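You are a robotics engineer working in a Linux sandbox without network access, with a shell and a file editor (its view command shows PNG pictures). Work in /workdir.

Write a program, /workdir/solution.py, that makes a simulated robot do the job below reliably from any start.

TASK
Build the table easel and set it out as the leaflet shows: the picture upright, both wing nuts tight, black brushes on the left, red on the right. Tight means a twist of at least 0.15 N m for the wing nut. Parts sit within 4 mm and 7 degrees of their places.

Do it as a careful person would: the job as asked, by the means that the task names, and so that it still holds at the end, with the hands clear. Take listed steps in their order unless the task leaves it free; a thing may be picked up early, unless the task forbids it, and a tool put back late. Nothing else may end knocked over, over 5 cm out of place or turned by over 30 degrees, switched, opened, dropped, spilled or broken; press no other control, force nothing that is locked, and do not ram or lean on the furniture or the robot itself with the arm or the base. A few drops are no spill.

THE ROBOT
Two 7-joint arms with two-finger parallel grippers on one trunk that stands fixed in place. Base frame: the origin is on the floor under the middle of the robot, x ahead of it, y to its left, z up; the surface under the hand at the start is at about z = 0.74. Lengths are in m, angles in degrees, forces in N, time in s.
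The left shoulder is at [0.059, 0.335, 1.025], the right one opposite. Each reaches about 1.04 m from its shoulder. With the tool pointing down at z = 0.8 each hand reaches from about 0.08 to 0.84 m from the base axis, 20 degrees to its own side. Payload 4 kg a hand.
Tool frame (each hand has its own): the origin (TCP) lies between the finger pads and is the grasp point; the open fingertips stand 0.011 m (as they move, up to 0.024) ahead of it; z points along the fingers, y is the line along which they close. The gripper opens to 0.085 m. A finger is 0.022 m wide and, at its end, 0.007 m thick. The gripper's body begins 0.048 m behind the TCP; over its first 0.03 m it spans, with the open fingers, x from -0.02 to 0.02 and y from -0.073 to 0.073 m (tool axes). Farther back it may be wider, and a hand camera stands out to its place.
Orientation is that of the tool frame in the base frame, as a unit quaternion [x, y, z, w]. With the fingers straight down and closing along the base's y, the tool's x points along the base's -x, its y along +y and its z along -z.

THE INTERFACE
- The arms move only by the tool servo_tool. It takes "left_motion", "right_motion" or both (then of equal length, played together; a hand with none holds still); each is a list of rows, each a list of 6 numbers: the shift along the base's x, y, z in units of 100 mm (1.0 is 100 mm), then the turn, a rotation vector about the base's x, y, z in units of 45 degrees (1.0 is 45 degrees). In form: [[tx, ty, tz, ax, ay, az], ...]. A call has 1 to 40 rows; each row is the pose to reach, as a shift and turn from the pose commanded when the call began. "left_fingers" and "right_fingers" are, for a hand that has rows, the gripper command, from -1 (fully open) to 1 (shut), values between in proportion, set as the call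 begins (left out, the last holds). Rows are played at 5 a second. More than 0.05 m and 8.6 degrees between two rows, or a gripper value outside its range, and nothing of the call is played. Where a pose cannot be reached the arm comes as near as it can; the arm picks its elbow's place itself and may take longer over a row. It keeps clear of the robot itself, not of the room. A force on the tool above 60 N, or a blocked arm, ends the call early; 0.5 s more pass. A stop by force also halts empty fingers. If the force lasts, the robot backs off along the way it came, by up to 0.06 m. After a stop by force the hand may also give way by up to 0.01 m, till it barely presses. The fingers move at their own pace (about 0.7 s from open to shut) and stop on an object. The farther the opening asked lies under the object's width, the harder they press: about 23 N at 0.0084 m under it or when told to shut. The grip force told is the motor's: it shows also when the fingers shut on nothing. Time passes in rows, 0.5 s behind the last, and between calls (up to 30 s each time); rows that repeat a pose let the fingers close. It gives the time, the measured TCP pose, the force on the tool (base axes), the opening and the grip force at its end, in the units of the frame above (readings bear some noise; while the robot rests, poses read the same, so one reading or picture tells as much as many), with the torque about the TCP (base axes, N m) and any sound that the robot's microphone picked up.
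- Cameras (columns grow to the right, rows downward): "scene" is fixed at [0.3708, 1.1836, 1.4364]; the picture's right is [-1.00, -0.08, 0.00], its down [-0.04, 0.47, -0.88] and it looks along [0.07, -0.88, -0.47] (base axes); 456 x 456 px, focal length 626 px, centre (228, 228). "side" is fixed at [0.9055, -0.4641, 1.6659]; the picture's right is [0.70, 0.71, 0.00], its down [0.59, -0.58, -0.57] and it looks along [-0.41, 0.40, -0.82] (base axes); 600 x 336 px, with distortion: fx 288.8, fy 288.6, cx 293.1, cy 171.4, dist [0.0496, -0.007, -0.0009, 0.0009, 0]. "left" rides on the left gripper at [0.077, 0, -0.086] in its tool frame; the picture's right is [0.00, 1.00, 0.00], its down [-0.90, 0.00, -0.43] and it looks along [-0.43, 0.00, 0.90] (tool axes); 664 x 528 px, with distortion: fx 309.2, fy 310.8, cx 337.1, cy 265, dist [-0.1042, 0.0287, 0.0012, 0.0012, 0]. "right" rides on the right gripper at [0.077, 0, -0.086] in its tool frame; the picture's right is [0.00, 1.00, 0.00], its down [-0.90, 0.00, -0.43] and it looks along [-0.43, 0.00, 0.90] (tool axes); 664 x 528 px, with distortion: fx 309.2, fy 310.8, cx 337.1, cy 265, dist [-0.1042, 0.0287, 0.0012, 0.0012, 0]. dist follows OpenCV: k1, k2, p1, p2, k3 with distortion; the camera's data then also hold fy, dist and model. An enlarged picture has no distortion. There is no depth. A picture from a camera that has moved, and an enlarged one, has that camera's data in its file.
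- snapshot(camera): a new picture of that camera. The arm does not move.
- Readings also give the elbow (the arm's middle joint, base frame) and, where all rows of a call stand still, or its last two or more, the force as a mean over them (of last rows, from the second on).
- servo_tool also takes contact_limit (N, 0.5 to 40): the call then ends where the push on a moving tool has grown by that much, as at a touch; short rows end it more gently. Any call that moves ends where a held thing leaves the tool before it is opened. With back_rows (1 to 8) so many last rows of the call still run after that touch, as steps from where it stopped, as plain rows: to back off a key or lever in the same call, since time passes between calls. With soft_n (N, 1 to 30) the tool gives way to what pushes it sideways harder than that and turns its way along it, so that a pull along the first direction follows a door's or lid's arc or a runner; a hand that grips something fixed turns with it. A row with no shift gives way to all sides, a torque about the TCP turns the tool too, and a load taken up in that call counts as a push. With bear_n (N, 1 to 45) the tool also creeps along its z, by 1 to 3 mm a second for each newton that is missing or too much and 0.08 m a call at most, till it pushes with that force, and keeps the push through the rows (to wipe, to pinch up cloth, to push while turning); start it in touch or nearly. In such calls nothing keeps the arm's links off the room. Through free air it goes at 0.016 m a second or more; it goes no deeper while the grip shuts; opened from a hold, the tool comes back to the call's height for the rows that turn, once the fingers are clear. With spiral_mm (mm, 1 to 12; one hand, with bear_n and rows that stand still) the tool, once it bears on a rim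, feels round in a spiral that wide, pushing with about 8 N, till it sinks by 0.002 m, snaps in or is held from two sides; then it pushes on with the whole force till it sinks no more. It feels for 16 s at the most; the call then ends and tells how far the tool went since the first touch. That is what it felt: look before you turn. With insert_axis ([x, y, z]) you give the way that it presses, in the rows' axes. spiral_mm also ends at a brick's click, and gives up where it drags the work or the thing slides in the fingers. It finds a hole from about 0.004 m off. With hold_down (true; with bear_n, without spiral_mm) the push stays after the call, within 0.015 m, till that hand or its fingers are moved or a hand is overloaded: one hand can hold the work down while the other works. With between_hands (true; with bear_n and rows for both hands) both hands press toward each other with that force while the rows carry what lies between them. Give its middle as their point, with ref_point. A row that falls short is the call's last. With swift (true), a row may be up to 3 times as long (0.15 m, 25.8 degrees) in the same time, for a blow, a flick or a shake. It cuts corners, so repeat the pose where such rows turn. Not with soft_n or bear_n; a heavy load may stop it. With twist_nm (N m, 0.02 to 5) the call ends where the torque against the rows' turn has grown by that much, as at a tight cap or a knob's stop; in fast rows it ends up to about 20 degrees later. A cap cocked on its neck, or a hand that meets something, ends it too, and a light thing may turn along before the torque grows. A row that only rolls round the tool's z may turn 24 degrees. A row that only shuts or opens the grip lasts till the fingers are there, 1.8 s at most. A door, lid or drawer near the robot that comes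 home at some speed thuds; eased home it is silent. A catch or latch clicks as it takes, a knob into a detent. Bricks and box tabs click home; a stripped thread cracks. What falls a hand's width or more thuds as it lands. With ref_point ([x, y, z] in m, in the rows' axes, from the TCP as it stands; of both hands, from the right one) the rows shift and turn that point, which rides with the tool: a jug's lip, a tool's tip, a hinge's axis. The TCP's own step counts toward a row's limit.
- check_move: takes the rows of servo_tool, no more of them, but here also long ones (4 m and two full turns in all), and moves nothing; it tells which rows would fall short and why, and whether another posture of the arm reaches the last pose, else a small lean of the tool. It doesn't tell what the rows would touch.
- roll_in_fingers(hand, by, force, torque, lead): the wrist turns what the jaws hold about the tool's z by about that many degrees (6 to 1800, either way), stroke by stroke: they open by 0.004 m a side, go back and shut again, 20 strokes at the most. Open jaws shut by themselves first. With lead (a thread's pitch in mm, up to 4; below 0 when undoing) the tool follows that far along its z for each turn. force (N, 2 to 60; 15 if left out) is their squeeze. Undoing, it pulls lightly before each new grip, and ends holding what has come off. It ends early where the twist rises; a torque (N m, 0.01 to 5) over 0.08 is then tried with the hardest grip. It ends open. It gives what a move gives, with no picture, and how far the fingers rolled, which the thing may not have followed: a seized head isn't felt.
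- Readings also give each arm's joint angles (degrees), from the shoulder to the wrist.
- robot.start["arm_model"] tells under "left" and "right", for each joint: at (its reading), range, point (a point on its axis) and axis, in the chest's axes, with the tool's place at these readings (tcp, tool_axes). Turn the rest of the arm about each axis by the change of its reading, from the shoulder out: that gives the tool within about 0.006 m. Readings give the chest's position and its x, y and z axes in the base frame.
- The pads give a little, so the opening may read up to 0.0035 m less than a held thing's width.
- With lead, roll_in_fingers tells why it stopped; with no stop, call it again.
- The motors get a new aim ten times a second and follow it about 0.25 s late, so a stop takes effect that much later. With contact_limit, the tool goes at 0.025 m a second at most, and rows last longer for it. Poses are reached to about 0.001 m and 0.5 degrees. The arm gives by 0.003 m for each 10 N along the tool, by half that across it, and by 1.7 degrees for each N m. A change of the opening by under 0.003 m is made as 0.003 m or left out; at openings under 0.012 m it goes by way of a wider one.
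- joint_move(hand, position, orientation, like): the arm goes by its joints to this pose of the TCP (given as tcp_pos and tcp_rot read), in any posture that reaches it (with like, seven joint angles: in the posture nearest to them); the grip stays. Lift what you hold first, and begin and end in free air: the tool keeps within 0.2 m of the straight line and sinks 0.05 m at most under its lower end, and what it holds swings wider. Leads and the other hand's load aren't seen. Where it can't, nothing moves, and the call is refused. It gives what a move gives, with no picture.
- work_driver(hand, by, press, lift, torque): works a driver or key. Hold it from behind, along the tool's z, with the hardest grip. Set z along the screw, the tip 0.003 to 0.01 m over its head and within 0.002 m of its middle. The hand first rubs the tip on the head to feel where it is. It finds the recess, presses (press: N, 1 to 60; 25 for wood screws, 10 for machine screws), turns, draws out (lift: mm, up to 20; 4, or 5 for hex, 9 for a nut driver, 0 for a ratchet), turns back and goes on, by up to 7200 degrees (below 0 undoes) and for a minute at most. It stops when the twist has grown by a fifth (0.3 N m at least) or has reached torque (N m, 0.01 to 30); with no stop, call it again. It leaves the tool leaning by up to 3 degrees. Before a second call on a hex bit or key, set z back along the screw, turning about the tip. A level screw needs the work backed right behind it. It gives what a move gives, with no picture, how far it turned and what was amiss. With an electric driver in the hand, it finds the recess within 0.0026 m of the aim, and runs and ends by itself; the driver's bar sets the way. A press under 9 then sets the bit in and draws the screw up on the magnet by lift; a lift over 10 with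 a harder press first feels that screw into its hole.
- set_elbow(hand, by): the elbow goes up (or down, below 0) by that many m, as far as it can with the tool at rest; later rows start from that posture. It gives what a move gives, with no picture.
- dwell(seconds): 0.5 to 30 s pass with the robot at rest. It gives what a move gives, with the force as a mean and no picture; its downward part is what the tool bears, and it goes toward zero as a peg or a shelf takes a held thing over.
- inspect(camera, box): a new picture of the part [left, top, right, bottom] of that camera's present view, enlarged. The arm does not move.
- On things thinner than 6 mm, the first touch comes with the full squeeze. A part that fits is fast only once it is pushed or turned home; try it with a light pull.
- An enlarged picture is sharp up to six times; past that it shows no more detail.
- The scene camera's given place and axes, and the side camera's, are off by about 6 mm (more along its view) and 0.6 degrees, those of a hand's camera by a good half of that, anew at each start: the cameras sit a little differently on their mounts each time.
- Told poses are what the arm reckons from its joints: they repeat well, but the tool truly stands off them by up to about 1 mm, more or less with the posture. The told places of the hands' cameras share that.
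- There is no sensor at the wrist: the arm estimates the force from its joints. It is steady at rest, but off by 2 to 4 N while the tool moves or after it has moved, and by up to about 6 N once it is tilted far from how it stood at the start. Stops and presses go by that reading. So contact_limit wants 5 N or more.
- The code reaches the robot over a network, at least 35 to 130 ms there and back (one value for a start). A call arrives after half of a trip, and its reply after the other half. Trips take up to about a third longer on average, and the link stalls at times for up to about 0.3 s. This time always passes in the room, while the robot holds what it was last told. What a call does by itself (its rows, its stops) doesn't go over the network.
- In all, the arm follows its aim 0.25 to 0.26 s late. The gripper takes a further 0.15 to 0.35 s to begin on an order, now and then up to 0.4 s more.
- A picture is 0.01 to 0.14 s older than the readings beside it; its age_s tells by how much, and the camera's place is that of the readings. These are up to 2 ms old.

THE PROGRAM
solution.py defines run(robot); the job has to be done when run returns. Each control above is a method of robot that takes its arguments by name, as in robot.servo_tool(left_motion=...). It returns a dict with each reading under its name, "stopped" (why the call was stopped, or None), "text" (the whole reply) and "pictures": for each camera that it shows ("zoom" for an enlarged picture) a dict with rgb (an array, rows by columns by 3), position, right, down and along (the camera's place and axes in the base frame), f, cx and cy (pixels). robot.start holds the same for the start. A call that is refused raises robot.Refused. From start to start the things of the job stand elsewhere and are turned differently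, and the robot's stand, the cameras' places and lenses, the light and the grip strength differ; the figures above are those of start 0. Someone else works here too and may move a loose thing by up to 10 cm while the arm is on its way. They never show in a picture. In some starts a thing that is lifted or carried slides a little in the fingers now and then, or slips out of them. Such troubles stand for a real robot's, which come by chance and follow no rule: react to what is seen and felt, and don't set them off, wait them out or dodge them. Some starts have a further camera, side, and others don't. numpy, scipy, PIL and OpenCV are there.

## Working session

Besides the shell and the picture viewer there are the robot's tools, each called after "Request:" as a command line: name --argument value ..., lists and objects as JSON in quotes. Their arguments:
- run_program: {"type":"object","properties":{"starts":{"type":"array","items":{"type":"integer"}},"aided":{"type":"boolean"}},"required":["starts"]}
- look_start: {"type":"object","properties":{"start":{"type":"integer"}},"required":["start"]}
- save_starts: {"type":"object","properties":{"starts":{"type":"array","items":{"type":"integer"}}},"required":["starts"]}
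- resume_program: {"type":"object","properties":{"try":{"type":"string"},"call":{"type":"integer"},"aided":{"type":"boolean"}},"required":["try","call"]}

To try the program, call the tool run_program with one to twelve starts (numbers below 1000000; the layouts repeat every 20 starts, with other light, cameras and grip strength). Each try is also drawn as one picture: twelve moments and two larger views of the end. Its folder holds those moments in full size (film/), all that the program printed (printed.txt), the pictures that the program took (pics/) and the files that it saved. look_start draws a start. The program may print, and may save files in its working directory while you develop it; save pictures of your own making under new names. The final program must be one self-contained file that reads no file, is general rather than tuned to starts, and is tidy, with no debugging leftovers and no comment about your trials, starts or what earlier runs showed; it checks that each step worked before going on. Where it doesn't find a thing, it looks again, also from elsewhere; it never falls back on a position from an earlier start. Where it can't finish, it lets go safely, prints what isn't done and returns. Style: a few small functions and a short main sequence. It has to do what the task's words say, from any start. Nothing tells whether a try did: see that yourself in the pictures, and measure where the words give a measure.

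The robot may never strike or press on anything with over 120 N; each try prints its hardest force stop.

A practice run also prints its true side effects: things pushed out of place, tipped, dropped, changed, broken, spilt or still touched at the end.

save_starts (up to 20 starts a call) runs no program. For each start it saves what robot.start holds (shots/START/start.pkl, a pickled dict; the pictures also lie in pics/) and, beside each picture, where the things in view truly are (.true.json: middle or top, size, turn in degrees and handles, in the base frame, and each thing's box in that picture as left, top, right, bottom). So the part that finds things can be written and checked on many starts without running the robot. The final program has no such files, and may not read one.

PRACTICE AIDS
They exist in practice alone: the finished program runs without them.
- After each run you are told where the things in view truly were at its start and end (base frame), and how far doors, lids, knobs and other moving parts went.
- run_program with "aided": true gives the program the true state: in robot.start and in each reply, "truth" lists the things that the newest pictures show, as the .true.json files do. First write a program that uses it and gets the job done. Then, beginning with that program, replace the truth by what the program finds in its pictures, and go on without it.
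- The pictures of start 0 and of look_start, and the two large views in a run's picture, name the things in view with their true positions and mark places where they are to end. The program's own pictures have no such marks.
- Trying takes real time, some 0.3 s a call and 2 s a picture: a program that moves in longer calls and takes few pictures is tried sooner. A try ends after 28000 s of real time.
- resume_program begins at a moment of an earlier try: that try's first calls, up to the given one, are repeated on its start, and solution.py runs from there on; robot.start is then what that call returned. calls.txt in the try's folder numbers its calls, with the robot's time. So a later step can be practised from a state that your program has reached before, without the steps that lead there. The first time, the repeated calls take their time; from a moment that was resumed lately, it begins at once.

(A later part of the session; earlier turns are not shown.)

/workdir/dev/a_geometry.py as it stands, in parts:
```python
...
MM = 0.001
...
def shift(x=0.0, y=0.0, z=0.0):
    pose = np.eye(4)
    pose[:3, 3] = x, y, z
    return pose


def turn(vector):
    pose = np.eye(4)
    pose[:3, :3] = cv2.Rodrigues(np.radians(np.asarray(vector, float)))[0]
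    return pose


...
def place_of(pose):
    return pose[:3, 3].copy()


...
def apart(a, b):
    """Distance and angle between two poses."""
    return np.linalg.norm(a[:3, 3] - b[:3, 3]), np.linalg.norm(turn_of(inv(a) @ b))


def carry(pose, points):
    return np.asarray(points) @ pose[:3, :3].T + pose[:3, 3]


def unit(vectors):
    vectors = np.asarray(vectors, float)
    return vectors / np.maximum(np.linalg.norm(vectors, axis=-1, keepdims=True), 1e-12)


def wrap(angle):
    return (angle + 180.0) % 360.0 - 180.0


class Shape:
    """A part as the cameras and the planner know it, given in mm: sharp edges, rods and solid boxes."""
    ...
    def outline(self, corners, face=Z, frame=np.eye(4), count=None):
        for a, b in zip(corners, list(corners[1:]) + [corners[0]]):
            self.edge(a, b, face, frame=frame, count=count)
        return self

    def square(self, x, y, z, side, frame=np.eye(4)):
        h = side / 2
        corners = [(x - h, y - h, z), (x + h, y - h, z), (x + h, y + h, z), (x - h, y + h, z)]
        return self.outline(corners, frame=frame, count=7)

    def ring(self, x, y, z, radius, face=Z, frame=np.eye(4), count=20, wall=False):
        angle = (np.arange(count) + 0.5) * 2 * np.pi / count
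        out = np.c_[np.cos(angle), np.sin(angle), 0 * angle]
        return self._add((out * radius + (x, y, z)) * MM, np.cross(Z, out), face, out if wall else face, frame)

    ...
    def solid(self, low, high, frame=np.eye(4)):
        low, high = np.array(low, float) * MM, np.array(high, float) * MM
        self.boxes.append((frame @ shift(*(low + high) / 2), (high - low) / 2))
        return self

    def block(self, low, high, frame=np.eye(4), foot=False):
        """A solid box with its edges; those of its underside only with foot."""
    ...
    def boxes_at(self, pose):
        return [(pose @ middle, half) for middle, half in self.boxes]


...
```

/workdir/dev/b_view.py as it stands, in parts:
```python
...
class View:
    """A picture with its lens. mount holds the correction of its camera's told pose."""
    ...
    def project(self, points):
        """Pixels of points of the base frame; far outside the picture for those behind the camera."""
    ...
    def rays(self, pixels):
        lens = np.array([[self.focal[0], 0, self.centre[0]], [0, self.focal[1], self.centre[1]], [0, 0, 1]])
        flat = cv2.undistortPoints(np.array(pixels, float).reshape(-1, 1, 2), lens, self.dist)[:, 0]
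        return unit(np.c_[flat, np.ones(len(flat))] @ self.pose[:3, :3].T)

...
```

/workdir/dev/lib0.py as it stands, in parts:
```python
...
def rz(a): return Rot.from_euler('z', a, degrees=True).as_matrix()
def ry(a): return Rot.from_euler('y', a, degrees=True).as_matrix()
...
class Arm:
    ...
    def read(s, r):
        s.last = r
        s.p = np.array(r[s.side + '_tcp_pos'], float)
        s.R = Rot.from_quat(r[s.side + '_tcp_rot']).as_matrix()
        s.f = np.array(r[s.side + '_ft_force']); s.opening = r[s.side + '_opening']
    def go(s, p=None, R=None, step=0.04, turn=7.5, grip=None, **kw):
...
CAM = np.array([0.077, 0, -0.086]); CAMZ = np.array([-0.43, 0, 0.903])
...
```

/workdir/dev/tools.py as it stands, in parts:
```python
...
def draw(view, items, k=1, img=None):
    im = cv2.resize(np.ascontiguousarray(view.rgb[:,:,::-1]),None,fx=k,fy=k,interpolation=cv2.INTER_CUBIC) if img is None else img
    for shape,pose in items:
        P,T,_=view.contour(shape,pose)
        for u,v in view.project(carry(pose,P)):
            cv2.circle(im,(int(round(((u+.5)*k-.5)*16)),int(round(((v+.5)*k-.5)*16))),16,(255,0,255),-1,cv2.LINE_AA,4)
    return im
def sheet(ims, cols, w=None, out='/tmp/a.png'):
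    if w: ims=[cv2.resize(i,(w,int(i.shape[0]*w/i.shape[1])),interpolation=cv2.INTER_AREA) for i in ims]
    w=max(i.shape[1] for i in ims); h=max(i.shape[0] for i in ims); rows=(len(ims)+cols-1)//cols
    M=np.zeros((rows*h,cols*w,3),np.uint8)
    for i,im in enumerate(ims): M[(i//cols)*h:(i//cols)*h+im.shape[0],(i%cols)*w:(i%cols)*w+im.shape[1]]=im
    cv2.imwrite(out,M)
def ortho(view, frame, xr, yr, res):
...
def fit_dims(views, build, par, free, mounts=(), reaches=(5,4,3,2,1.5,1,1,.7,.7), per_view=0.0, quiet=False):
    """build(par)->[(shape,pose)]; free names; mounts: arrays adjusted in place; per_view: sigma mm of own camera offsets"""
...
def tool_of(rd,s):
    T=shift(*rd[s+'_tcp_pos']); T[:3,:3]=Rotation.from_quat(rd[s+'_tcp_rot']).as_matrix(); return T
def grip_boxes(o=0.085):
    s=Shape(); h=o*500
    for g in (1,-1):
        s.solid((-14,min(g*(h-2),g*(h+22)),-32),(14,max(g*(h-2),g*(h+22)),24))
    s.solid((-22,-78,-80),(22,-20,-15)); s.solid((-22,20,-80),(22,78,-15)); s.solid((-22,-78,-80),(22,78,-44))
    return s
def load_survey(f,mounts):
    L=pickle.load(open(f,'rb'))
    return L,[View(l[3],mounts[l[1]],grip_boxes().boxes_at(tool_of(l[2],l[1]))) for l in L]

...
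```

View /tmp/a.png

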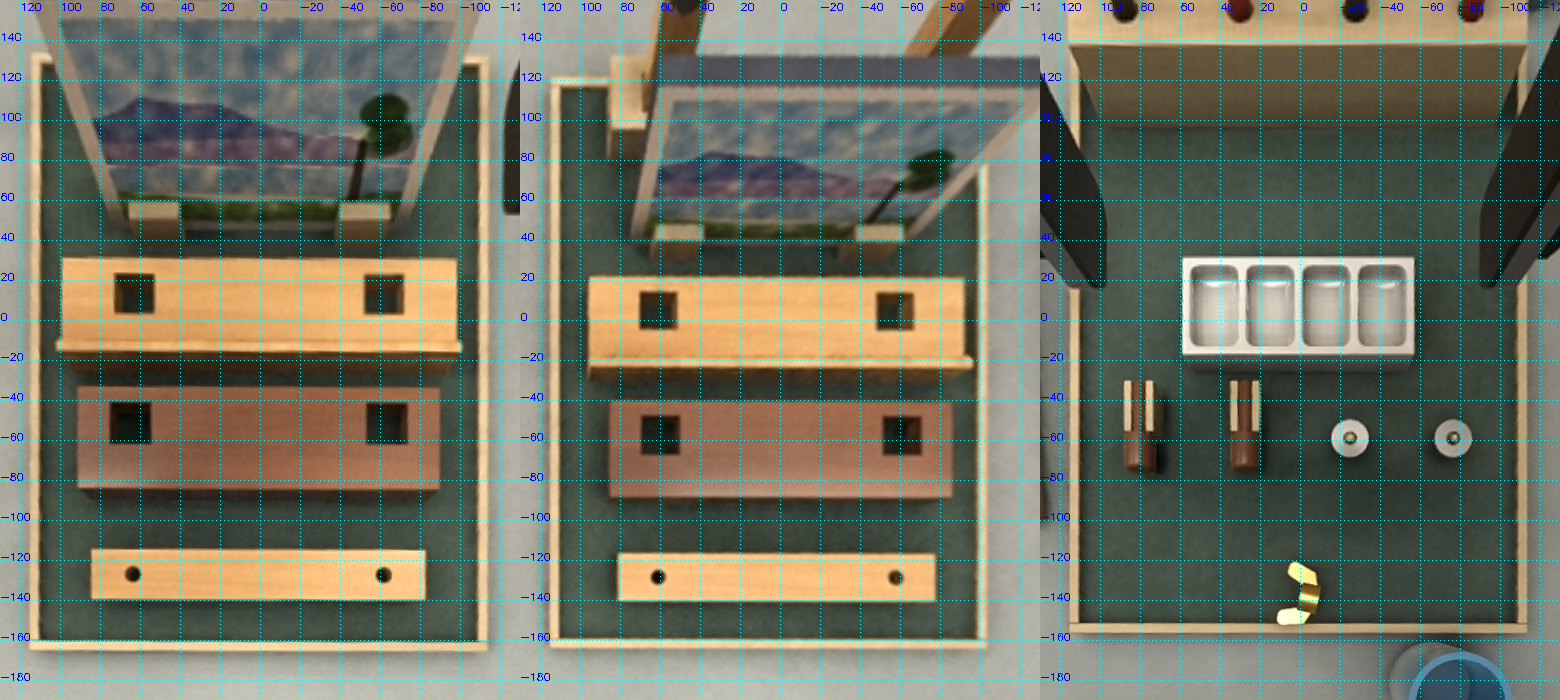

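View /tmp/b.png

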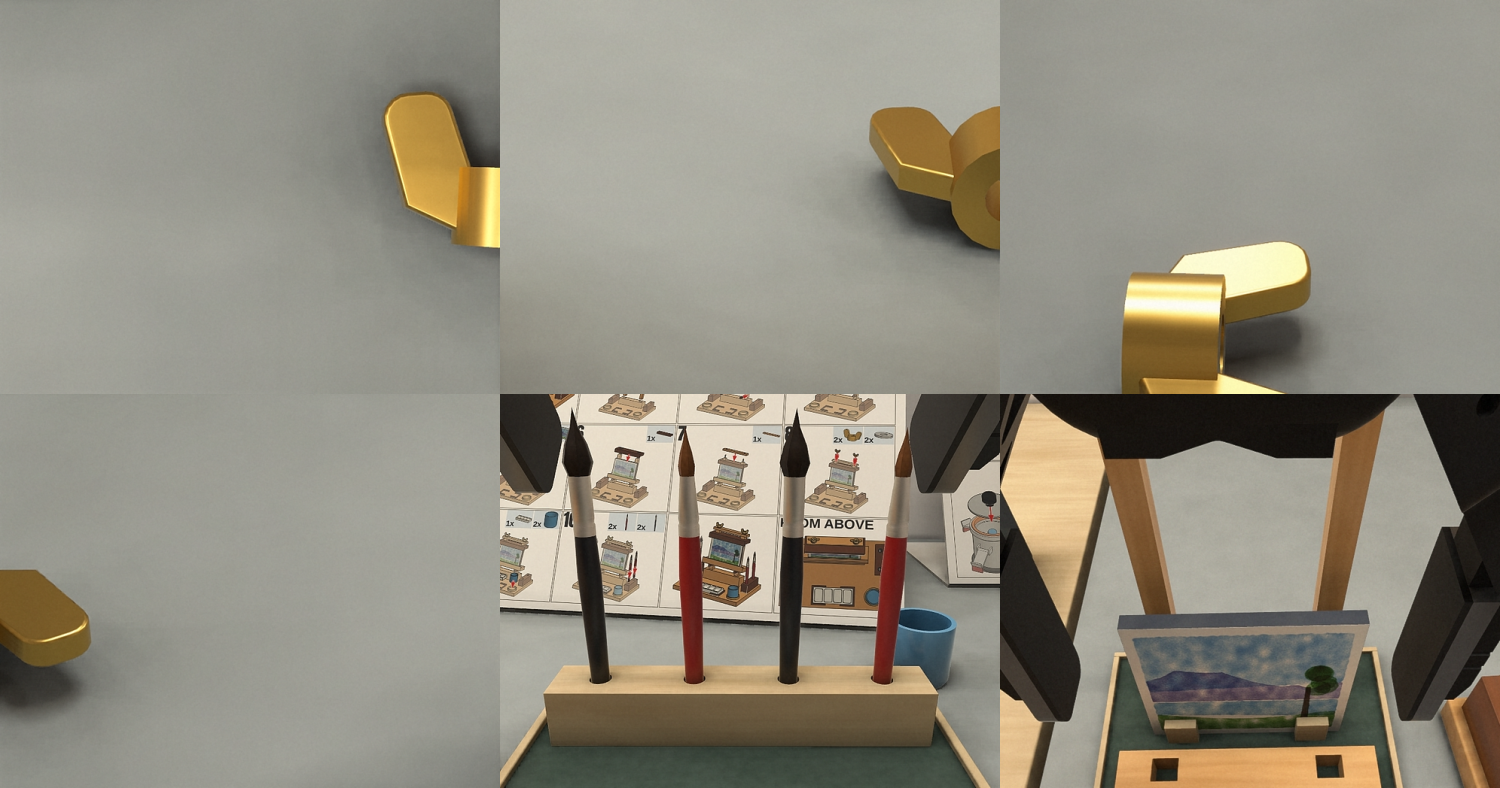

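```bash
cd /workdir; cat > dev/dim_left.py <<'EOF'
exec(open('/workdir/dev/tools.py').read())
mounts=pickle.load(open('dev/mounts0.pkl','rb'))
L,V=load_survey('dev/survey0.pkl',mounts)
import json
def from_run(run,n,h):
    j=json.load(open(f'runs/{run}/pics/{n}.json')); j['rgb']=cv2.imread(f'runs/{run}/pics/{n}.png')[:,:,::-1]
    v=View(j,mounts[h]); T=v.told@inv(shift(.077,0,-.086)@turn([-19.93,-19.93,88.4])); v.screens=grip_boxes().boxes_at(T); return v
vs=V[15:27]+[from_run('004_start0',n,'left') for n in ('043_left','045_left','048_left','049_zoom','051_zoom','040_left')]
def build(p):
    g=type('G',(),p); A=shift(g.x*MM,g.y*MM,.74)@rz(g.yaw); out=[]
    s=Shape(.01); s.outline([(g.t0,-g.tw,g.tz),(g.t1,-g.tw,g.tz),(g.t1,g.tw,g.tz),(g.t0,g.tw,g.tz)]); s.outline([(g.t0+g.tt,-g.tw+g.tt,g.tz),(g.t1-g.tt,-g.tw+g.tt,g.tz),(g.t1-g.tt,g.tw-g.tt,g.tz),(g.t0+g.tt,g.tw-g.tt,g.tz)])
    s.block((g.ux-g.uw,-g.ul,6),(g.ux+g.uw,g.ul,g.uz))
    for k in(1,-1): s.block((g.fx0,k*g.fy-g.fw,6),(g.fx1,k*g.fy+g.fw,g.fz))
    out.append((s,A))
    s=Shape(.01); s.block((-24,-95,0),(24,95,g.lt)); s.block((-24,-95,g.lt),(-24+g.lw,95,g.lh))
    for k in(1,-1): s.square(g.lx,k*60,g.lt,g.ls)
    out.append((s,A@shift(0,0,.006)))
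    s=Shape(.01); s.block((-24,-85,g.b0),(24,85,g.b1),foot=True)
    for k in(1,-1): s.square(g.bx,k*60,g.b1,g.bs)
    out.append((s,A@shift(g.bX*MM,0,0)))
    s=Shape(.01); s.block((-12,-80,g.r0),(12,80,g.r1),foot=True)
    for k in(1,-1): s.ring(g.rx,k*60,g.r1,g.rr)
    out.append((s,A@shift(g.rX*MM,0,0)))
    s=Shape(.01); s.block((-6,-74,0),(6,74,g.ph)); out.append((s,A@shift(g.pX*MM,0,.006)))
    for k in(1,-1):
        s=Shape(.01); s.block((-g.us,-g.us,g.uz-6),(g.us,g.us,g.u1)); s.outline([(-g.uc,-g.uc,g.u2),(g.uc,-g.uc,g.u2),(g.uc,g.uc,g.u2),(-g.uc,g.uc,g.u2)],face=-X,count=6); s.rod((0,0,g.u2+2),(0,0,222),g.sr)
        s.ring(0,0,0,g.hr,frame=shift(-9*MM,0,g.hz*MM)@ry(-90))
        out.append((s,A@shift(g.ux*MM,k*.06,.006)))
    return out
p=dict(x=549,y=364,yaw=1,t0=-165,t1=133,tw=114,tt=4,tz=11,ux=107.5,uw=16,ul=85,uz=30,fx0=40,fx1=48,fy=50,fw=12,fz=22,lt=16,lw=4,lh=23,lx=8,ls=19,b0=15,b1=29,bx=8,bs=19,bX=-65,r0=13,r1=23,rx=0,rr=3.6,rX=-128,ph=105,pX=55,us=9,u1=201,u2=204,uc=7,sr=2.8,hr=3.2,hz=48)
p=fit_dims(vs,build,p,['x','y','yaw'],reaches=(3,2),quiet=True)
p=fit_dims(vs,build,p,list(p),reaches=(4,3,2,1.5,1,1),per_view=.3)
sheet([draw(vs[i],build(p)) for i in (1,14,15,17)],2)
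EOF
python3 dev/dim_left.py
```

```text
n 16477 inl 0.76 med 0.128
{'x': 548.62, 'y': 363.95, 'yaw': 0.83, 't0': -164.9, 't1': 134.77, 'tw': 114.91, 'tt': 4.75, 'tz': 9.46, 'ux': 107.94, 'uw': 16.42, 'ul': 83.51, 'uz': 32.48, 'fx0': 40.12, 'fx1': 48.26, 'fy': 50.03, 'fw': 11.99, 'fz': 25.55, 'lt': 15.77, 'lw': 4.03, 'lh': 22.67, 'lx': 6.81, 'ls': 19.18, 'b0': 14.22, 'b1': 28.64, 'bx': 6.8, 'bs': 19.26, 'bX': -64.72, 'r0': 13.14, 'r1': 22.93, 'rx': -0.04, 'rr': 3.66, 'rX': -128.25, 'ph': 104.78, 'pX': 55.15, 'us': 8.94, 'u1': 200.94, 'u2': 204.0, 'uc': 7.0, 'sr': 2.8, 'hr': 2.49, 'hz': 51.22}
```

View /tmp/a.png

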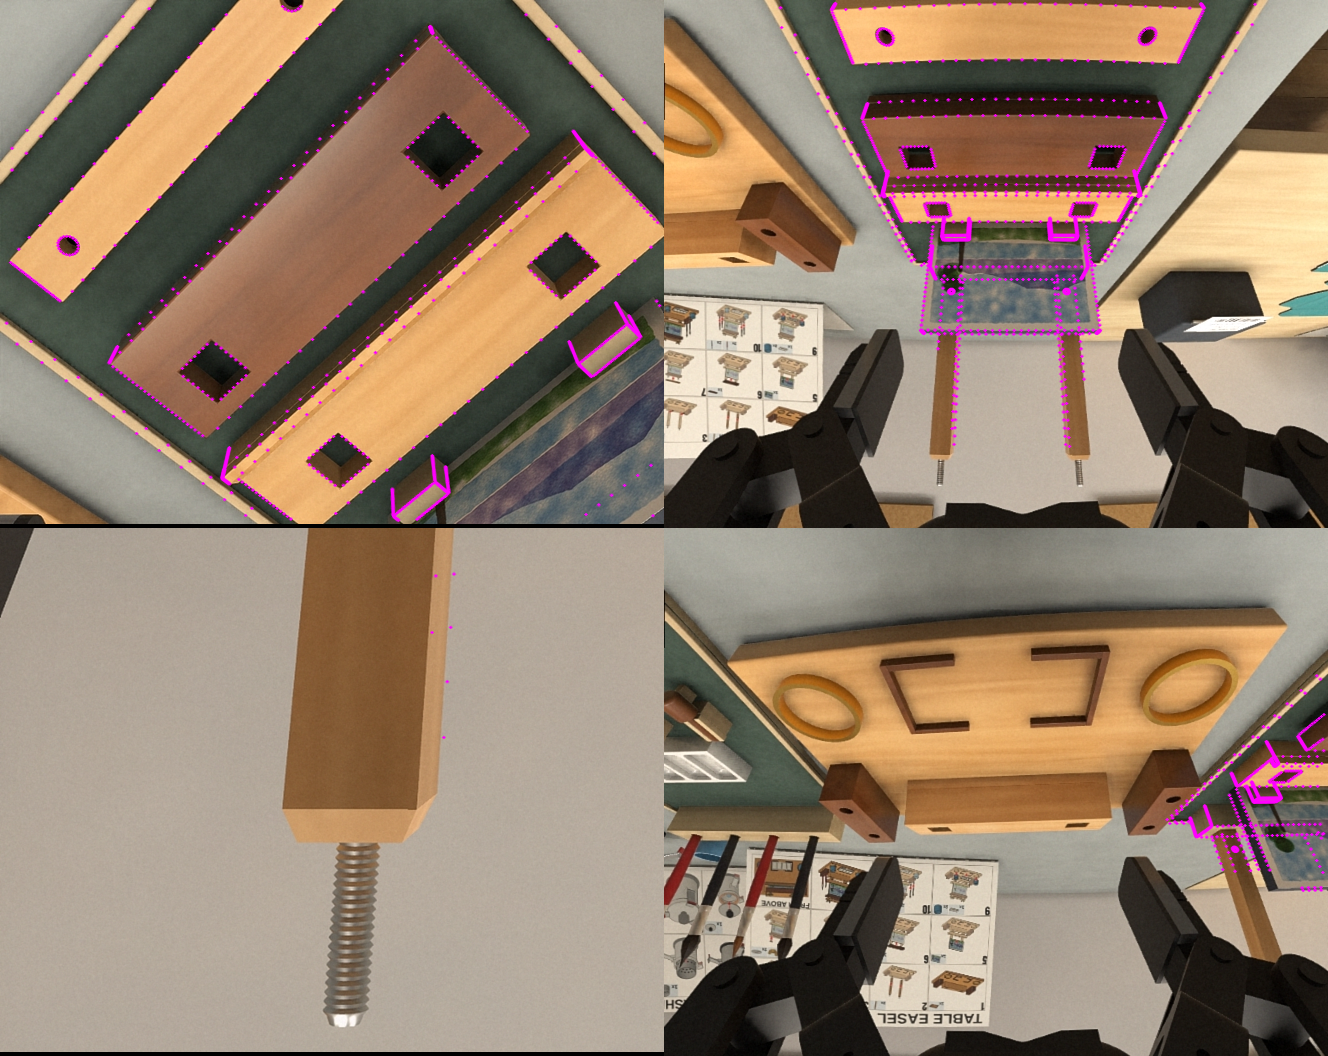

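```bash
cd /workdir; cat >> dev/tools.py <<'EOF'
import json
CAMT=shift(.077,0,-.086)@turn([-19.93,-19.93,88.4])
def from_run(run,n,mount):
    j=json.load(open(f'/workdir/runs/{run}/pics/{n}.json')); j['rgb']=cv2.imread(f'/workdir/runs/{run}/pics/{n}.png')[:,:,::-1]
    return View(j,mount)
def hit(v,px,frame):
    o=carry(inv(frame),place_of(v.pose)); d=v.rays(px)@frame[:3,:3]
    return (o+d*(-o[2]/d[:,2:]))*1000
EOF
cat > dev/dim_right.py <<'EOF'
exec(open('/workdir/dev/tools.py').read())
mounts=pickle.load(open('dev/mounts0.pkl','rb'))
L,V=load_survey('dev/survey0.pkl',mounts)
v=from_run('004_start0','049_zoom',mounts['left']); U=shift(.5486,.364,.746)@rz(.83)@shift(.108,-.06,0)
for d,px in ((-9,[(283,281),(417,282)]),(-7,[(297,314),(406,314)]),(-1.5,[(343,499),(325,484),(366,484)])): print(hit(v,px,U@shift(d*MM,0,0)@ry(90))[:,:2])
pr=np.array([v.rgb[y,int(358-(y-320)*13/165)-8:int(358-(y-320)*13/165)+8].mean() for y in range(320,480)]); f=np.abs(np.fft.rfft((pr-pr.mean())*np.hanning(160),4096)); k=f[150:].argmax()+150; print('pitch',4096/k*abs(np.diff(hit(v,[(358,320),(345,480)],U@shift(-.003,0,0)@ry(90))[:,0]))/160)
vs=V[35:55]+[from_run('004_start0',n,mounts['right']) for n in ('015_zoom','016_zoom','017_zoom','024_zoom','025_zoom')]
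def build(p):
    g=type('G',(),p); A=shift(g.x*MM,g.y*MM,.74)@rz(g.yaw); out=[]
    s=Shape(.01); s.outline([(g.t0,-g.tw,g.tz),(g.t1,-g.tw,g.tz),(g.t1,g.tw,g.tz),(g.t0,g.tw,g.tz)]); s.outline([(g.t0+g.tt,-g.tw+g.tt,g.tz),(g.t1-g.tt,-g.tw+g.tt,g.tz),(g.t1-g.tt,g.tw-g.tt,g.tz),(g.t0+g.tt,g.tw-g.tt,g.tz)])
    s.block((g.ux-g.uw,-g.ul,6),(g.ux+g.uw,g.ul,g.uz))
    for y in (75,25):
        for k in (1,-1): s.outline([(g.c0,y+k*g.ci,g.cz),(g.c1,y+k*g.ci,g.cz),(g.c1,y+k*g.co,g.cz),(g.c0,y+k*g.co,g.cz)],count=8)
    out.append((s,A))
    s=Shape(.01); s.block((-23,-55,0),(23,55,g.pz)); out.append((s,A@shift(0,0,.006)))
    for y in (75,25):
        s=Shape(); s.rod((g.g0+3,0,0),(g.g1-2,0,0),g.gr); s.ring(0,0,0,g.gr-.3,frame=shift(g.g1*MM,0,0)@ry(90),wall=True); s.solid((g.g0,-5,-5),(g.g1,5,5)); out.append((s,A@shift(0,y*MM,g.gz*MM)))
    for y in (-25,-75):
        s=Shape(); s.ring(0,0,0,g.wo); s.ring(0,0,0,g.wi); out.append((s,A@shift(g.wx*MM,y*MM,g.wz*MM)))
    for y in (75,25,-25,-75):
        s=Shape(); s.rod((0,0,35),(0,0,60),g.r0,g.r1); s.rod((0,0,60),(0,0,85),g.r1,g.r2); s.rod((0,0,85),(0,0,110),g.r2,g.r3); s.ring(0,0,0,g.r4,face=-Z,frame=shift(z=g.fz*MM),wall=True); out.append((s,A@shift(g.ux*MM,y*MM,.006)))
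    return out
p=dict(x=541,y=-240,yaw=0,t0=-156,t1=144,tw=115,tt=5,tz=10,ux=117,uw=13,ul=100,uz=36,c0=-61,c1=-37,ci=3.3,co=7,cz=24,pz=16,g0=-78,g1=-62,gr=7,gz=21,wo=9,wi=3.4,wx=-61,wz=17,r0=4.5,r1=4.7,r2=5,r3=5,r4=4.5,fz=114)
p=fit_dims(vs,build,p,['x','y','yaw'],reaches=(3,2),quiet=True)
p=fit_dims(vs,build,p,list(p),reaches=(4,3,2,1.5,1,1,.7),per_view=.3)
sheet([draw(vs[i],build(p)) for i in (17,20,21,23)],2,560)
ims=[]
for i in (55,57,59,61):
    u,w=V[i].project(np.array([.485,-.478,.747])).astype(int); ims.append(cv2.resize(np.ascontiguousarray(V[i].rgb[w-40:w+40,u-45:u+45,::-1]),None,fx=3,fy=3,interpolation=cv2.INTER_CUBIC))
F=shift(.485,-.48,.749)
sheet([ortho(V[56],F,(-20,20),(-20,25),.1),ortho(V[55],F,(-20,20),(-25,25),.1),ortho(V[60],F,(-20,20),(-20,25),.1)],3,out='/tmp/b.png')
EOF
python3 dev/dim_right.py
```

```text
[[-200.9    -9.44]
 [-200.95    8.52]]
[[-204.86   -7.58]
 [-204.81    7.03]]
[[-226.01   -0.45]
 [-224.41   -2.98]
 [-224.39    2.43]]
pitch [1.]
n 8999 inl 0.89 med 0.073
{'x': 540.93, 'y': -239.21, 'yaw': -0.06, 't0': -155.98, 't1': 143.67, 'tw': 114.86, 'tt': 4.73, 'tz': 9.52, 'ux': 116.99, 'uw': 14.98, 'ul': 99.94, 'uz': 37.48, 'c0': -60.04, 'c1': -36.19, 'ci': 3.37, 'co': 6.88, 'cz': 22.79, 'pz': 15.36, 'g0': -78.01, 'g1': -62.06, 'gr': 7.08, 'gz': 21.05, 'wo': 9.02, 'wi': 3.38, 'wx': -61.16, 'wz': 17.11, 'r0': 4.46, 'r1': 4.79, 'r2': 5.36, 'r3': 4.87, 'r4': 4.53, 'fz': 116.37}
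```

View /tmp/a.png

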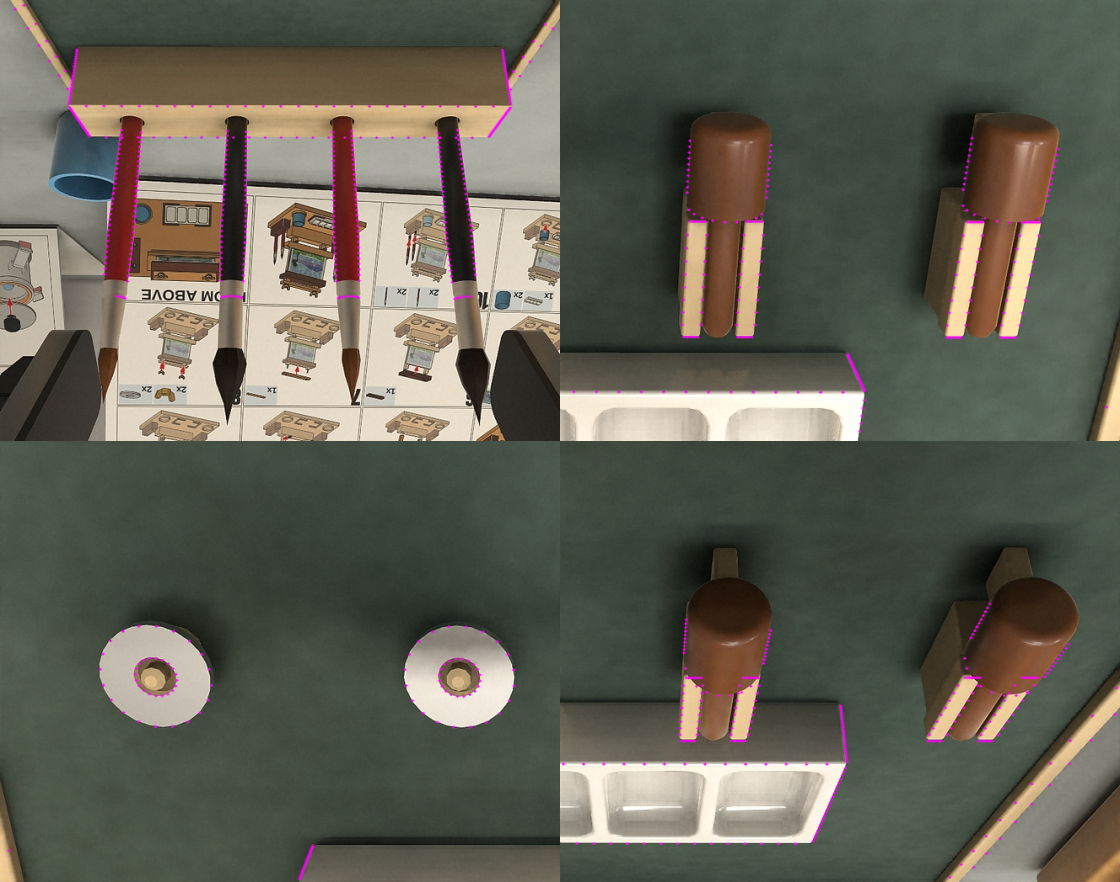

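View /tmp/b.png

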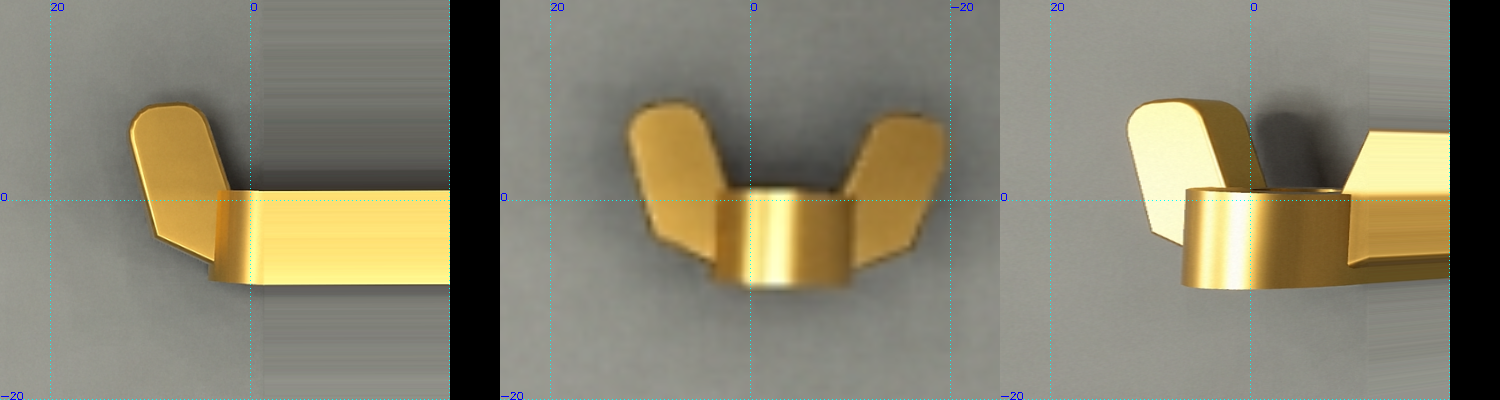

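```bash
cd /workdir
cat > dev/kin.py <<'EOF'
exec(open('/workdir/dev/tools.py').read())
d=pickle.load(open('/workdir/shots/0/start.pkl','rb'))
class Kin:
    def __init__(s,start,side):
        m=start['arm_model'][side]; P=np.array(m['point']); s.sign=1 if side=='left' else -1
        s.shoulder=np.array([P[0,0],P[0,1],P[1,2]])+start['chest position']
        s.up,s.fore,s.hand=np.linalg.norm(P[3]-P[1]),np.linalg.norm(P[5]-P[3]),np.linalg.norm(m['tcp']-P[5])
    def fk(s,q):
        g=s.sign
        E=shift(*s.shoulder)@rz(-g*q[0])@ry(q[1])@rz(g*q[2])@shift(z=s.up)
        W=E@ry(q[3])@rz(g*q[4])@shift(z=s.fore)
        return E,W,W@ry(q[5])@rz(g*q[6]+180)@shift(z=s.hand)
L=pickle.load(open('/workdir/dev/survey0.pkl','rb'))
K={h:Kin(d,h) for h in('left','right')}
for n,h,rd,p in L[::4]:
    E,W,T=K[h].fk(rd[h+'_joint angles']); print(h,(place_of(T)-rd[h+'_tcp_pos'])*1000,apart(T,tool_of(rd,h))[1].round(2),(place_of(E)-rd[h+'_elbow'])*1000)
EOF
python3 dev/kin.py
```

```text
left [ 6.05 -3.53 -4.8 ] 0.17 [ 1.88 -7.39 -2.77]
left [-0.33  2.5   0.19] 0.06 [-5.49 -2.04  0.17]
left [  4.06 -17.45 -11.02] 0.07 [  2.14 -14.49  -5.37]
left [  9.8  -16.31 -10.09] 0.09 [  5.88 -13.9   -5.2 ]
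left [ 16.72  -5.99 -10.64] 0.11 [12.69 -6.52 -5.16]
left [ 15.21  -4.5  -11.22] 0.15 [12.1  -6.71 -5.53]
left [19.    1.03 -9.36] 0.13 [15.07 -1.31 -5.07]
right [ 5.19  5.77 -8.32] 0.11 [ 1.09  8.87 -3.87]
right [  5.57   9.54 -10.65] 0.15 [ 2.22 10.63 -5.72]
right [ 10.61  15.04 -10.39] 0.1 [ 7.23 12.47 -5.46]
right [11.05 16.17 -9.8 ] 0.11 [ 7.76 13.65 -5.34]
right [ 10.63   8.1  -12.  ] 0.14 [ 7.73  9.66 -6.03]
right [ 10.54   7.35 -10.85] 0.12 [ 7.88  8.45 -5.36]
right [ 11.38   6.08 -10.67] 0.09 [ 8.9   8.36 -5.76]
right [  7.81   4.03 -11.76] 0.03 [ 7.92  6.21 -5.78]
right [ 0.95 -1.34 -1.83] 0.06 [ 4.24  3.56 -1.01]
```

```bash
cd /workdir; cat > dev/c_kin.py <<'EOF'
# ----------------------------------------------------------------------------------------------
# The arm's joints
# ----------------------------------------------------------------------------------------------
class Chain:
    """Kinematics of one arm, worked for many postures at once."""

    def __init__(self, start, side):
        model = start['arm_model'][side]
        chest = shift(*start['chest position'])
        chest[:3, :3] = np.array(start['chest axes']).T
        self.at = np.array(model['at'])
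        self.low, self.high = np.array(model['range']).T
        self.points = carry(chest, model['point'])
        self.axes = unit(np.array(model['axis']) @ chest[:3, :3].T)
        self.tool = chest @ shift(*model['tcp'])
        self.tool[:3, :3] = Rotation.from_matrix(chest[:3, :3] @ np.array(model['tool_axes']).T).as_matrix()
        spread = np.random.default_rng(0).uniform(-1, 1, (48, 7))
        self.seeds = (0, 40, 0, 80, 0, 50, 0) + spread * (70, 25, 100, 30, 120, 60, 170)

    def forward(self, postures):
        """The tool's poses, and the joints' places and axes."""
        angles = np.radians(np.atleast_2d(postures) - self.at)
        poses = np.tile(np.eye(4), (len(angles), 1, 1))
        places, axes = [], []
        for point, axis, angle in zip(self.points, self.axes, angles.T):
            places.append(poses[:, :3, :3] @ point + poses[:, :3, 3])
            axes.append(poses[:, :3, :3] @ axis)
            skew = np.cross(np.eye(3), axis)
            turned = np.eye(3) + np.sin(angle)[:, None, None] * skew + (1 - np.cos(angle))[:, None, None] * (skew @ skew)
            poses[:, :3, :3] = poses[:, :3, :3] @ turned
            poses[:, :3, 3] = places[-1] - poses[:, :3, :3] @ point
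        return poses @ self.tool, np.stack(places, 1), np.stack(axes, 1)

    def solve(self, goal, postures, rounds=14):
        """Each posture moved as little as need be to bring the tool to the goal, and whether that worked."""
        postures = np.array(postures, float)
        for _ in range(rounds):
            poses, places, axes = self.forward(postures)
            twist = Rotation.from_matrix(goal[:3, :3] @ poses[:, :3, :3].transpose(0, 2, 1)).as_rotvec()
            error = np.c_[goal[:3, 3] - poses[:, :3, 3], 0.3 * twist]
            jacobian = np.concatenate([np.cross(axes, poses[:, None, :3, 3] - places), 0.3 * axes], 2)
            square = jacobian.transpose(0, 2, 1) @ jacobian + 1e-4 * np.eye(6)
            step = np.degrees(jacobian @ np.linalg.solve(square, error[..., None]))[..., 0]
            postures += step / np.maximum(1, np.abs(step).max(axis=1, keepdims=True) / 35)
        return postures, np.linalg.norm(error, axis=1) < 1 * MM

    def strain(self, postures):
        """A cost for postures: joints near their ends, a low elbow, or one that is swung inward."""
        room = np.minimum(postures - self.low, self.high - postures)
        elbows = self.forward(postures)[1][:, 3]
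        inward = (self.points[0, 1] - elbows[:, 1]) * np.sign(self.points[0, 1])
        cost = (np.maximum(0, 1 - room / 24) ** 2).sum(axis=1) * 4 + (np.maximum(0, 1.33 - elbows[:, 2]) / 0.12) ** 2
        return cost + (np.maximum(0, inward - 0.1) / 0.12) ** 2 + np.where(room.min(axis=1) < 4, np.inf, 0)

    def postures_for(self, poses, near):
        """Postures at the first pose from which the tool can go on through the others: best first, with their costs."""
        first, reached = self.solve(poses[0], np.vstack([near, self.seeds]), rounds=22)
        first = wrap(first[reached])
        postures, cost = first, self.strain(first) if len(first) else np.zeros(0)
        for pose in poses[1:]:
            keep = np.isfinite(cost)
            if not keep.any():
                break
            first, (postures, reached) = first[keep], self.solve(pose, postures[keep])
            cost = np.where(reached, np.maximum(cost[keep], self.strain(postures)), np.inf)
        cost = cost + np.abs(first - near) @ (3, 3, 2, 2, 1, 1, 0.7) / 400
        order = [i for i in np.argsort(cost) if np.isfinite(cost[i])]
        return first[order], cost[order]


EOF
cat dev/a_geometry.py dev/b_view.py dev/c_kin.py dev/lib0.py > solution.py; cat >> solution.py <<'EOF'
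import time
D4=np.diag([-1.,1,-1,1])
def R4(a,b,c):
    return turn(Z*a)@turn(Y*b)@turn(X*c)@D4
def run(robot):
    LOG=[]
    R = Arm(robot, 'right'); L = Arm(robot, 'left'); C={h:Chain(robot.start,h) for h in('left','right')}
    def jm(A,T):
        t=time.process_time(); q,c=C[A.side].postures_for([T],A.last[A.side+'_joint angles']); t=time.process_time()-t
        t0=A.last['time']
        r=robot.joint_move(hand=A.side,position=list(T[:3,3]),orientation=list(Rotation.from_matrix(T[:3,:3]).as_quat()),like=list(q[0])); A.read(r)
        print('jm',np.round(q[0]),np.round(r[A.side+'_joint angles']-q[0]),c[0].round(1),'t',round(r['time']-t0,1),round(t,2),np.round((A.p-T[:3,3])*1000,1))
    def cam(A,n=''):
        p=robot.snapshot(camera=A.side)['pictures'][A.side]; LOG.append((n,A.side,{k:v for k,v in A.last.items() if k!='pictures'},p)); return p
    def show(A,n,T):
        p=cam(A); print(n,np.round((A.p-T[:3,3])*1000,1),np.round(Rot.from_matrix(A.R@T[:3,:3].T).as_rotvec(degrees=True),2),'cam',np.round((p['position']-carry(T,CAM))*1000,1),A.f,A.last[A.side+'_ft_torque'])
    T=shift(.45,-.05,1.02)@R4(0,0,0); jm(R,T); show(R,'jm',T)
    for i in range(2): R.read(robot.dwell(seconds=0.5)); show(R,'dwell',T)
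    for i in range(3): R.go(T[:3,3],T[:3,:3]); show(R,'corr',T)
    for d in ([.0003,0,0],[.0003,0,0],[-.0006,0,0],[0,.0003,0],[0,0,-.02]):
        R.go(R.p+d); show(R,str(d),T)
    R.go(T[:3,3],T[:3,:3])
    jm(L,shift(.45,.17,1.0)@R4(-90,-64.5,0)@turn(Z*180)@shift(0,0,0)) if False else None
    jm(L,shift(.45,.15,1.03)@R4(-90,-70,0))
    for g in (-1,-.13,.58,1):
        r=R.go(grip=g); r=robot.servo_tool(right_motion=[[0]*6]*4); R.read(r); print('open',g,R.opening,r['right_gripper_force']); cam(L,'side'); cam(R,'own')
    jm(R,shift(.45,-.05,1.02)@R4(-90,0,0))
    for g in (1,.58,-.13,-1):
        r=robot.servo_tool(right_motion=[[0]*6],right_fingers=g); print('t',r['time']-R.last['time']); R.read(r); print('open',g,R.opening); cam(L,'front')
    jm(R,shift(.4,-.3,1.05)@R4(0,0,0))
    # drag the base
    B=shift(.5309,.0492,.74)@turn(Z*4)
    T=B@shift(.087,0,.045)@R4(0,-15,0)
    jm(L,shift(0,0,.08)@T)
    L.go(T[:3,3]+[.012,0,0],T[:3,:3]); print(L.f)
    for i in range(4):
        r=L.go(L.p+B[:3,:3]@[-.025,0,0],step=.005); print(L.p,L.f,r.get('sound'))
    L.go(L.p+[0.01,0,0.1])
    pickle.dump(LOG,open('grip.pkl','wb'))
EOF
```

```text
(no output)
```

Request:
run_program --starts '[0]'

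```text
start 0: the program ran to its end; ended at 65 s after 57 calls; force stops 0; side effects: none; picture: runs/006_start0/film.png
truly, at the start (base frame, m): easel base middle [0.531, 0.049, 0.77], turned -86.0 degrees; easel upright middle [0.656, 0.425, 0.859], turned -89.0 degrees; ledge peg middle [0.484, -0.165, 0.761], turned -90.0 degrees; steel washer middle [0.48, -0.265, 0.756], turned -90.0 degrees; blue water pot middle [0.358, -0.309, 0.761], turned 43.0 degrees; easel upright middle [0.657, 0.305, 0.859], turned -89.0 degrees; ledge peg middle [0.484, -0.215, 0.761], turned -90.0 degrees; steel washer middle [0.48, -0.315, 0.756], turned -90.0 degrees; blue water pot middle [0.731, -0.359, 0.761], turned 106.0 degrees; easel ledge middle [0.549, 0.364, 0.757], turned -89.0 degrees; painted landscape block middle [0.604, 0.364, 0.798], turned -89.0 degrees; easel clamp bar middle [0.484, 0.363, 0.758], turned -89.0 degrees; easel head rail middle [0.421, 0.362, 0.758], turned -89.0 degrees; four well china palette middle [0.541, -0.24, 0.754], turned -90.0 degrees; black mop paintbrush middle [0.658, -0.165, 0.83], turned -90.0 degrees; black mop paintbrush middle [0.658, -0.265, 0.83], turned -90.0 degrees
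truly, at the end (base frame, m): easel base middle [0.446, 0.042, 0.77], turned -86.0 degrees; easel upright middle [0.656, 0.425, 0.859], turned -89.0 degrees; ledge peg middle [0.484, -0.165, 0.761], turned -90.0 degrees; steel washer middle [0.48, -0.265, 0.756], turned -90.0 degrees; blue water pot middle [0.358, -0.309, 0.761], turned 43.0 degrees; easel upright middle [0.657, 0.305, 0.859], turned -89.0 degrees; ledge peg middle [0.484, -0.215, 0.761], turned -90.0 degrees; steel washer middle [0.48, -0.315, 0.756], turned -90.0 degrees; blue water pot middle [0.731, -0.359, 0.761], turned 106.0 degrees; easel ledge middle [0.549, 0.364, 0.757], turned -89.0 degrees; painted landscape block middle [0.604, 0.364, 0.798], turned -89.0 degrees; easel clamp bar middle [0.484, 0.363, 0.758], turned -89.0 degrees; easel head rail middle [0.421, 0.362, 0.758], turned -89.0 degrees; four well china palette middle [0.541, -0.24, 0.754], turned -90.0 degrees; black mop paintbrush middle [0.658, -0.165, 0.83], turned -90.0 degrees; black mop paintbrush middle [0.658, -0.265, 0.83], turned -90.0 degrees
jm [  8.  32. -48.  78.  24.  80. 125.] [ 1. -1.  1.  0. -1. -0.  1.] 0.4 t 2.0 0.02 [-0.5  0.1  0. ]
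jm [-0.5  0.1  0. ] [0. 0. 0.] cam [-0.1  0.9  0.3] [1.1 0.1 0.6] [0.06, -0.07, -0.03]
dwell [-0.5  0.   0.1] [ 0.11 -0.11  0.  ] cam [-0.1  0.7  0.2] [ 0.8 -0.1  0.8] [0.08, -0.12, -0.03]
dwell [-0.5  0.   0.1] [ 0.11 -0.11  0.  ] cam [-0.1  0.7  0.2] [ 0.7 -0.1  0.8] [0.09, -0.12, -0.03]
corr [ 0.7  0.1 -0.2] [0.11 0.   0.  ] cam [1.  0.8 0.2] [ 1.  -0.3  0.3] [0.12, -0.09, -0.04]
corr [-0.5 -0.2 -0.2] [ 0.11 -0.11  0.  ] cam [-0.1  0.7  0.1] [ 2.  -0.2 -0.5] [0.09, 0.08, -0.04]
corr [-0.1 -0.3  0.3] [-0.34  0.23  0.  ] cam [0.7 1.  0.9] [ 1.7  0.5 -0.4] [-0.06, 0.03, -0.02]
[0.0003, 0, 0] [ 0.  -0.4  0.3] [-0.34  0.23  0.  ] cam [0.7 0.9 1. ] [ 1.8  0.5 -0.6] [-0.06, 0.04, -0.01]
[0.0003, 0, 0] [ 1.  -0.1  0.3] [-0.34  0.23  0.  ] cam [2.1 1.2 0.9] [ 1.2  0.2 -0.8] [-0.08, 0.0, 0.01]
[-0.0006, 0, 0] [-0.2 -0.3  0.4] [-0.34  0.23  0.  ] cam [0.7 1.1 1. ] [ 0.7 -0.3  0.3] [0.01, -0.11, 0.03]
[0, 0.0003, 0] [0.  0.9 0.5] [-0.34  0.23  0.  ] cam [0.6 2.1 0.9] [ 0.5 -0.6  0.2] [0.06, -0.15, 0.08]
[0, 0, -0.02] [ -0.1   0.2 -19.8] [-0.34  0.23  0.  ] cam [  0.9   1.5 -19.2] [ 0.7  0.7 -1.2] [-0.14, -0.15, 0.05]
jm [-31.  33. -22. 111. -60.  73. -41.] [ 1. -0.  2.  0. -1.  1.  0.] 1.0 t 22.4 0.02 [ 0.   0.5 -0.3]
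open -1 0.0853 0.1
open -0.13 0.0481 0.0
open 0.58 0.0181 0.1
open 1 0.0 17.6
jm [ 10.  31. -44.  79.  21.  79.  37.] [ 1. -0.  2.  0. -1. -0.  1.] 0.2 t 5.3 0.02 [-0.2  0.   0. ]
t 0.7999999999999972
open 1 0.0
t 1.2000000000000028
open 0.58 0.0181
t 1.2999999999999972
open -0.13 0.0481
t 1.6000000000000014
open -1 0.0848
jm [-56.  30. -92.  99.  31.  84. 139.] [ 0.  0. -0. -0.  0.  0. -0.] 1.1 t 6.0 0.02 [0.2 0.2 0.2]
jm [  20.   45.  -19.   79. -150.  -49.  -54.] [-1.  0. -2. -0.  1. -1. -1.] 1.2 t 34.2 0.01 [-0.1  0.5 -0.3]
[-0.9 -1.5 -1.2]
[0.6112 0.0546 0.7902] [8.8 0.1 3.7] None
[0.5882 0.0529 0.7933] [8.5 1.2 6.1] None
[0.5649 0.0509 0.7942] [10.7  0.5  7.7] None
[0.5387 0.049  0.7931] [9.5 0.3 9.2] None
```

```bash
cd /workdir; cp runs/006_start0/grip.pkl dev/; stat -c '%y %n' runs/006_start0/{solution.py,film} runs/005_start0/{solution.py,film}; python3 - <<'EOF'
exec(open('/workdir/dev/tools.py').read())
mounts=pickle.load(open('dev/mounts0.pkl','rb'))
L=pickle.load(open('dev/grip.pkl','rb'))
ims=[]
for n,h,rd,p in L:
    if n in('side','front'):
        v=View(p,mounts[h])
        T=shift(.45,-.05,1.02)@(rz(0) if n=='side' else rz(-90))@np.diag([-1.,1,-1,1])
        F=T@(np.array([[0,1,0,0],[0,0,-1,0],[-1,0,0,0],[0,0,0,1.]]) if n=='side' else np.array([[0,0,1,0],[0,1,0,0],[-1,0,0,0],[0,0,0,1.]]))
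        ims.append(ortho(v,F,(-35,170),(-85,125) if n=='side' else (-85,85),.5))
sheet([ims[0],ims[3],ims[4],ims[5],ims[6],ims[7]],3)
EOF
```

```text
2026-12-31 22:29:07.479334958 +0000 runs/006_start0/solution.py
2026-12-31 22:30:14.520861459 +0000 runs/006_start0/film
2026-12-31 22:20:42.611780503 +0000 runs/005_start0/solution.py
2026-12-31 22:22:10.104846481 +0000 runs/005_start0/film
```

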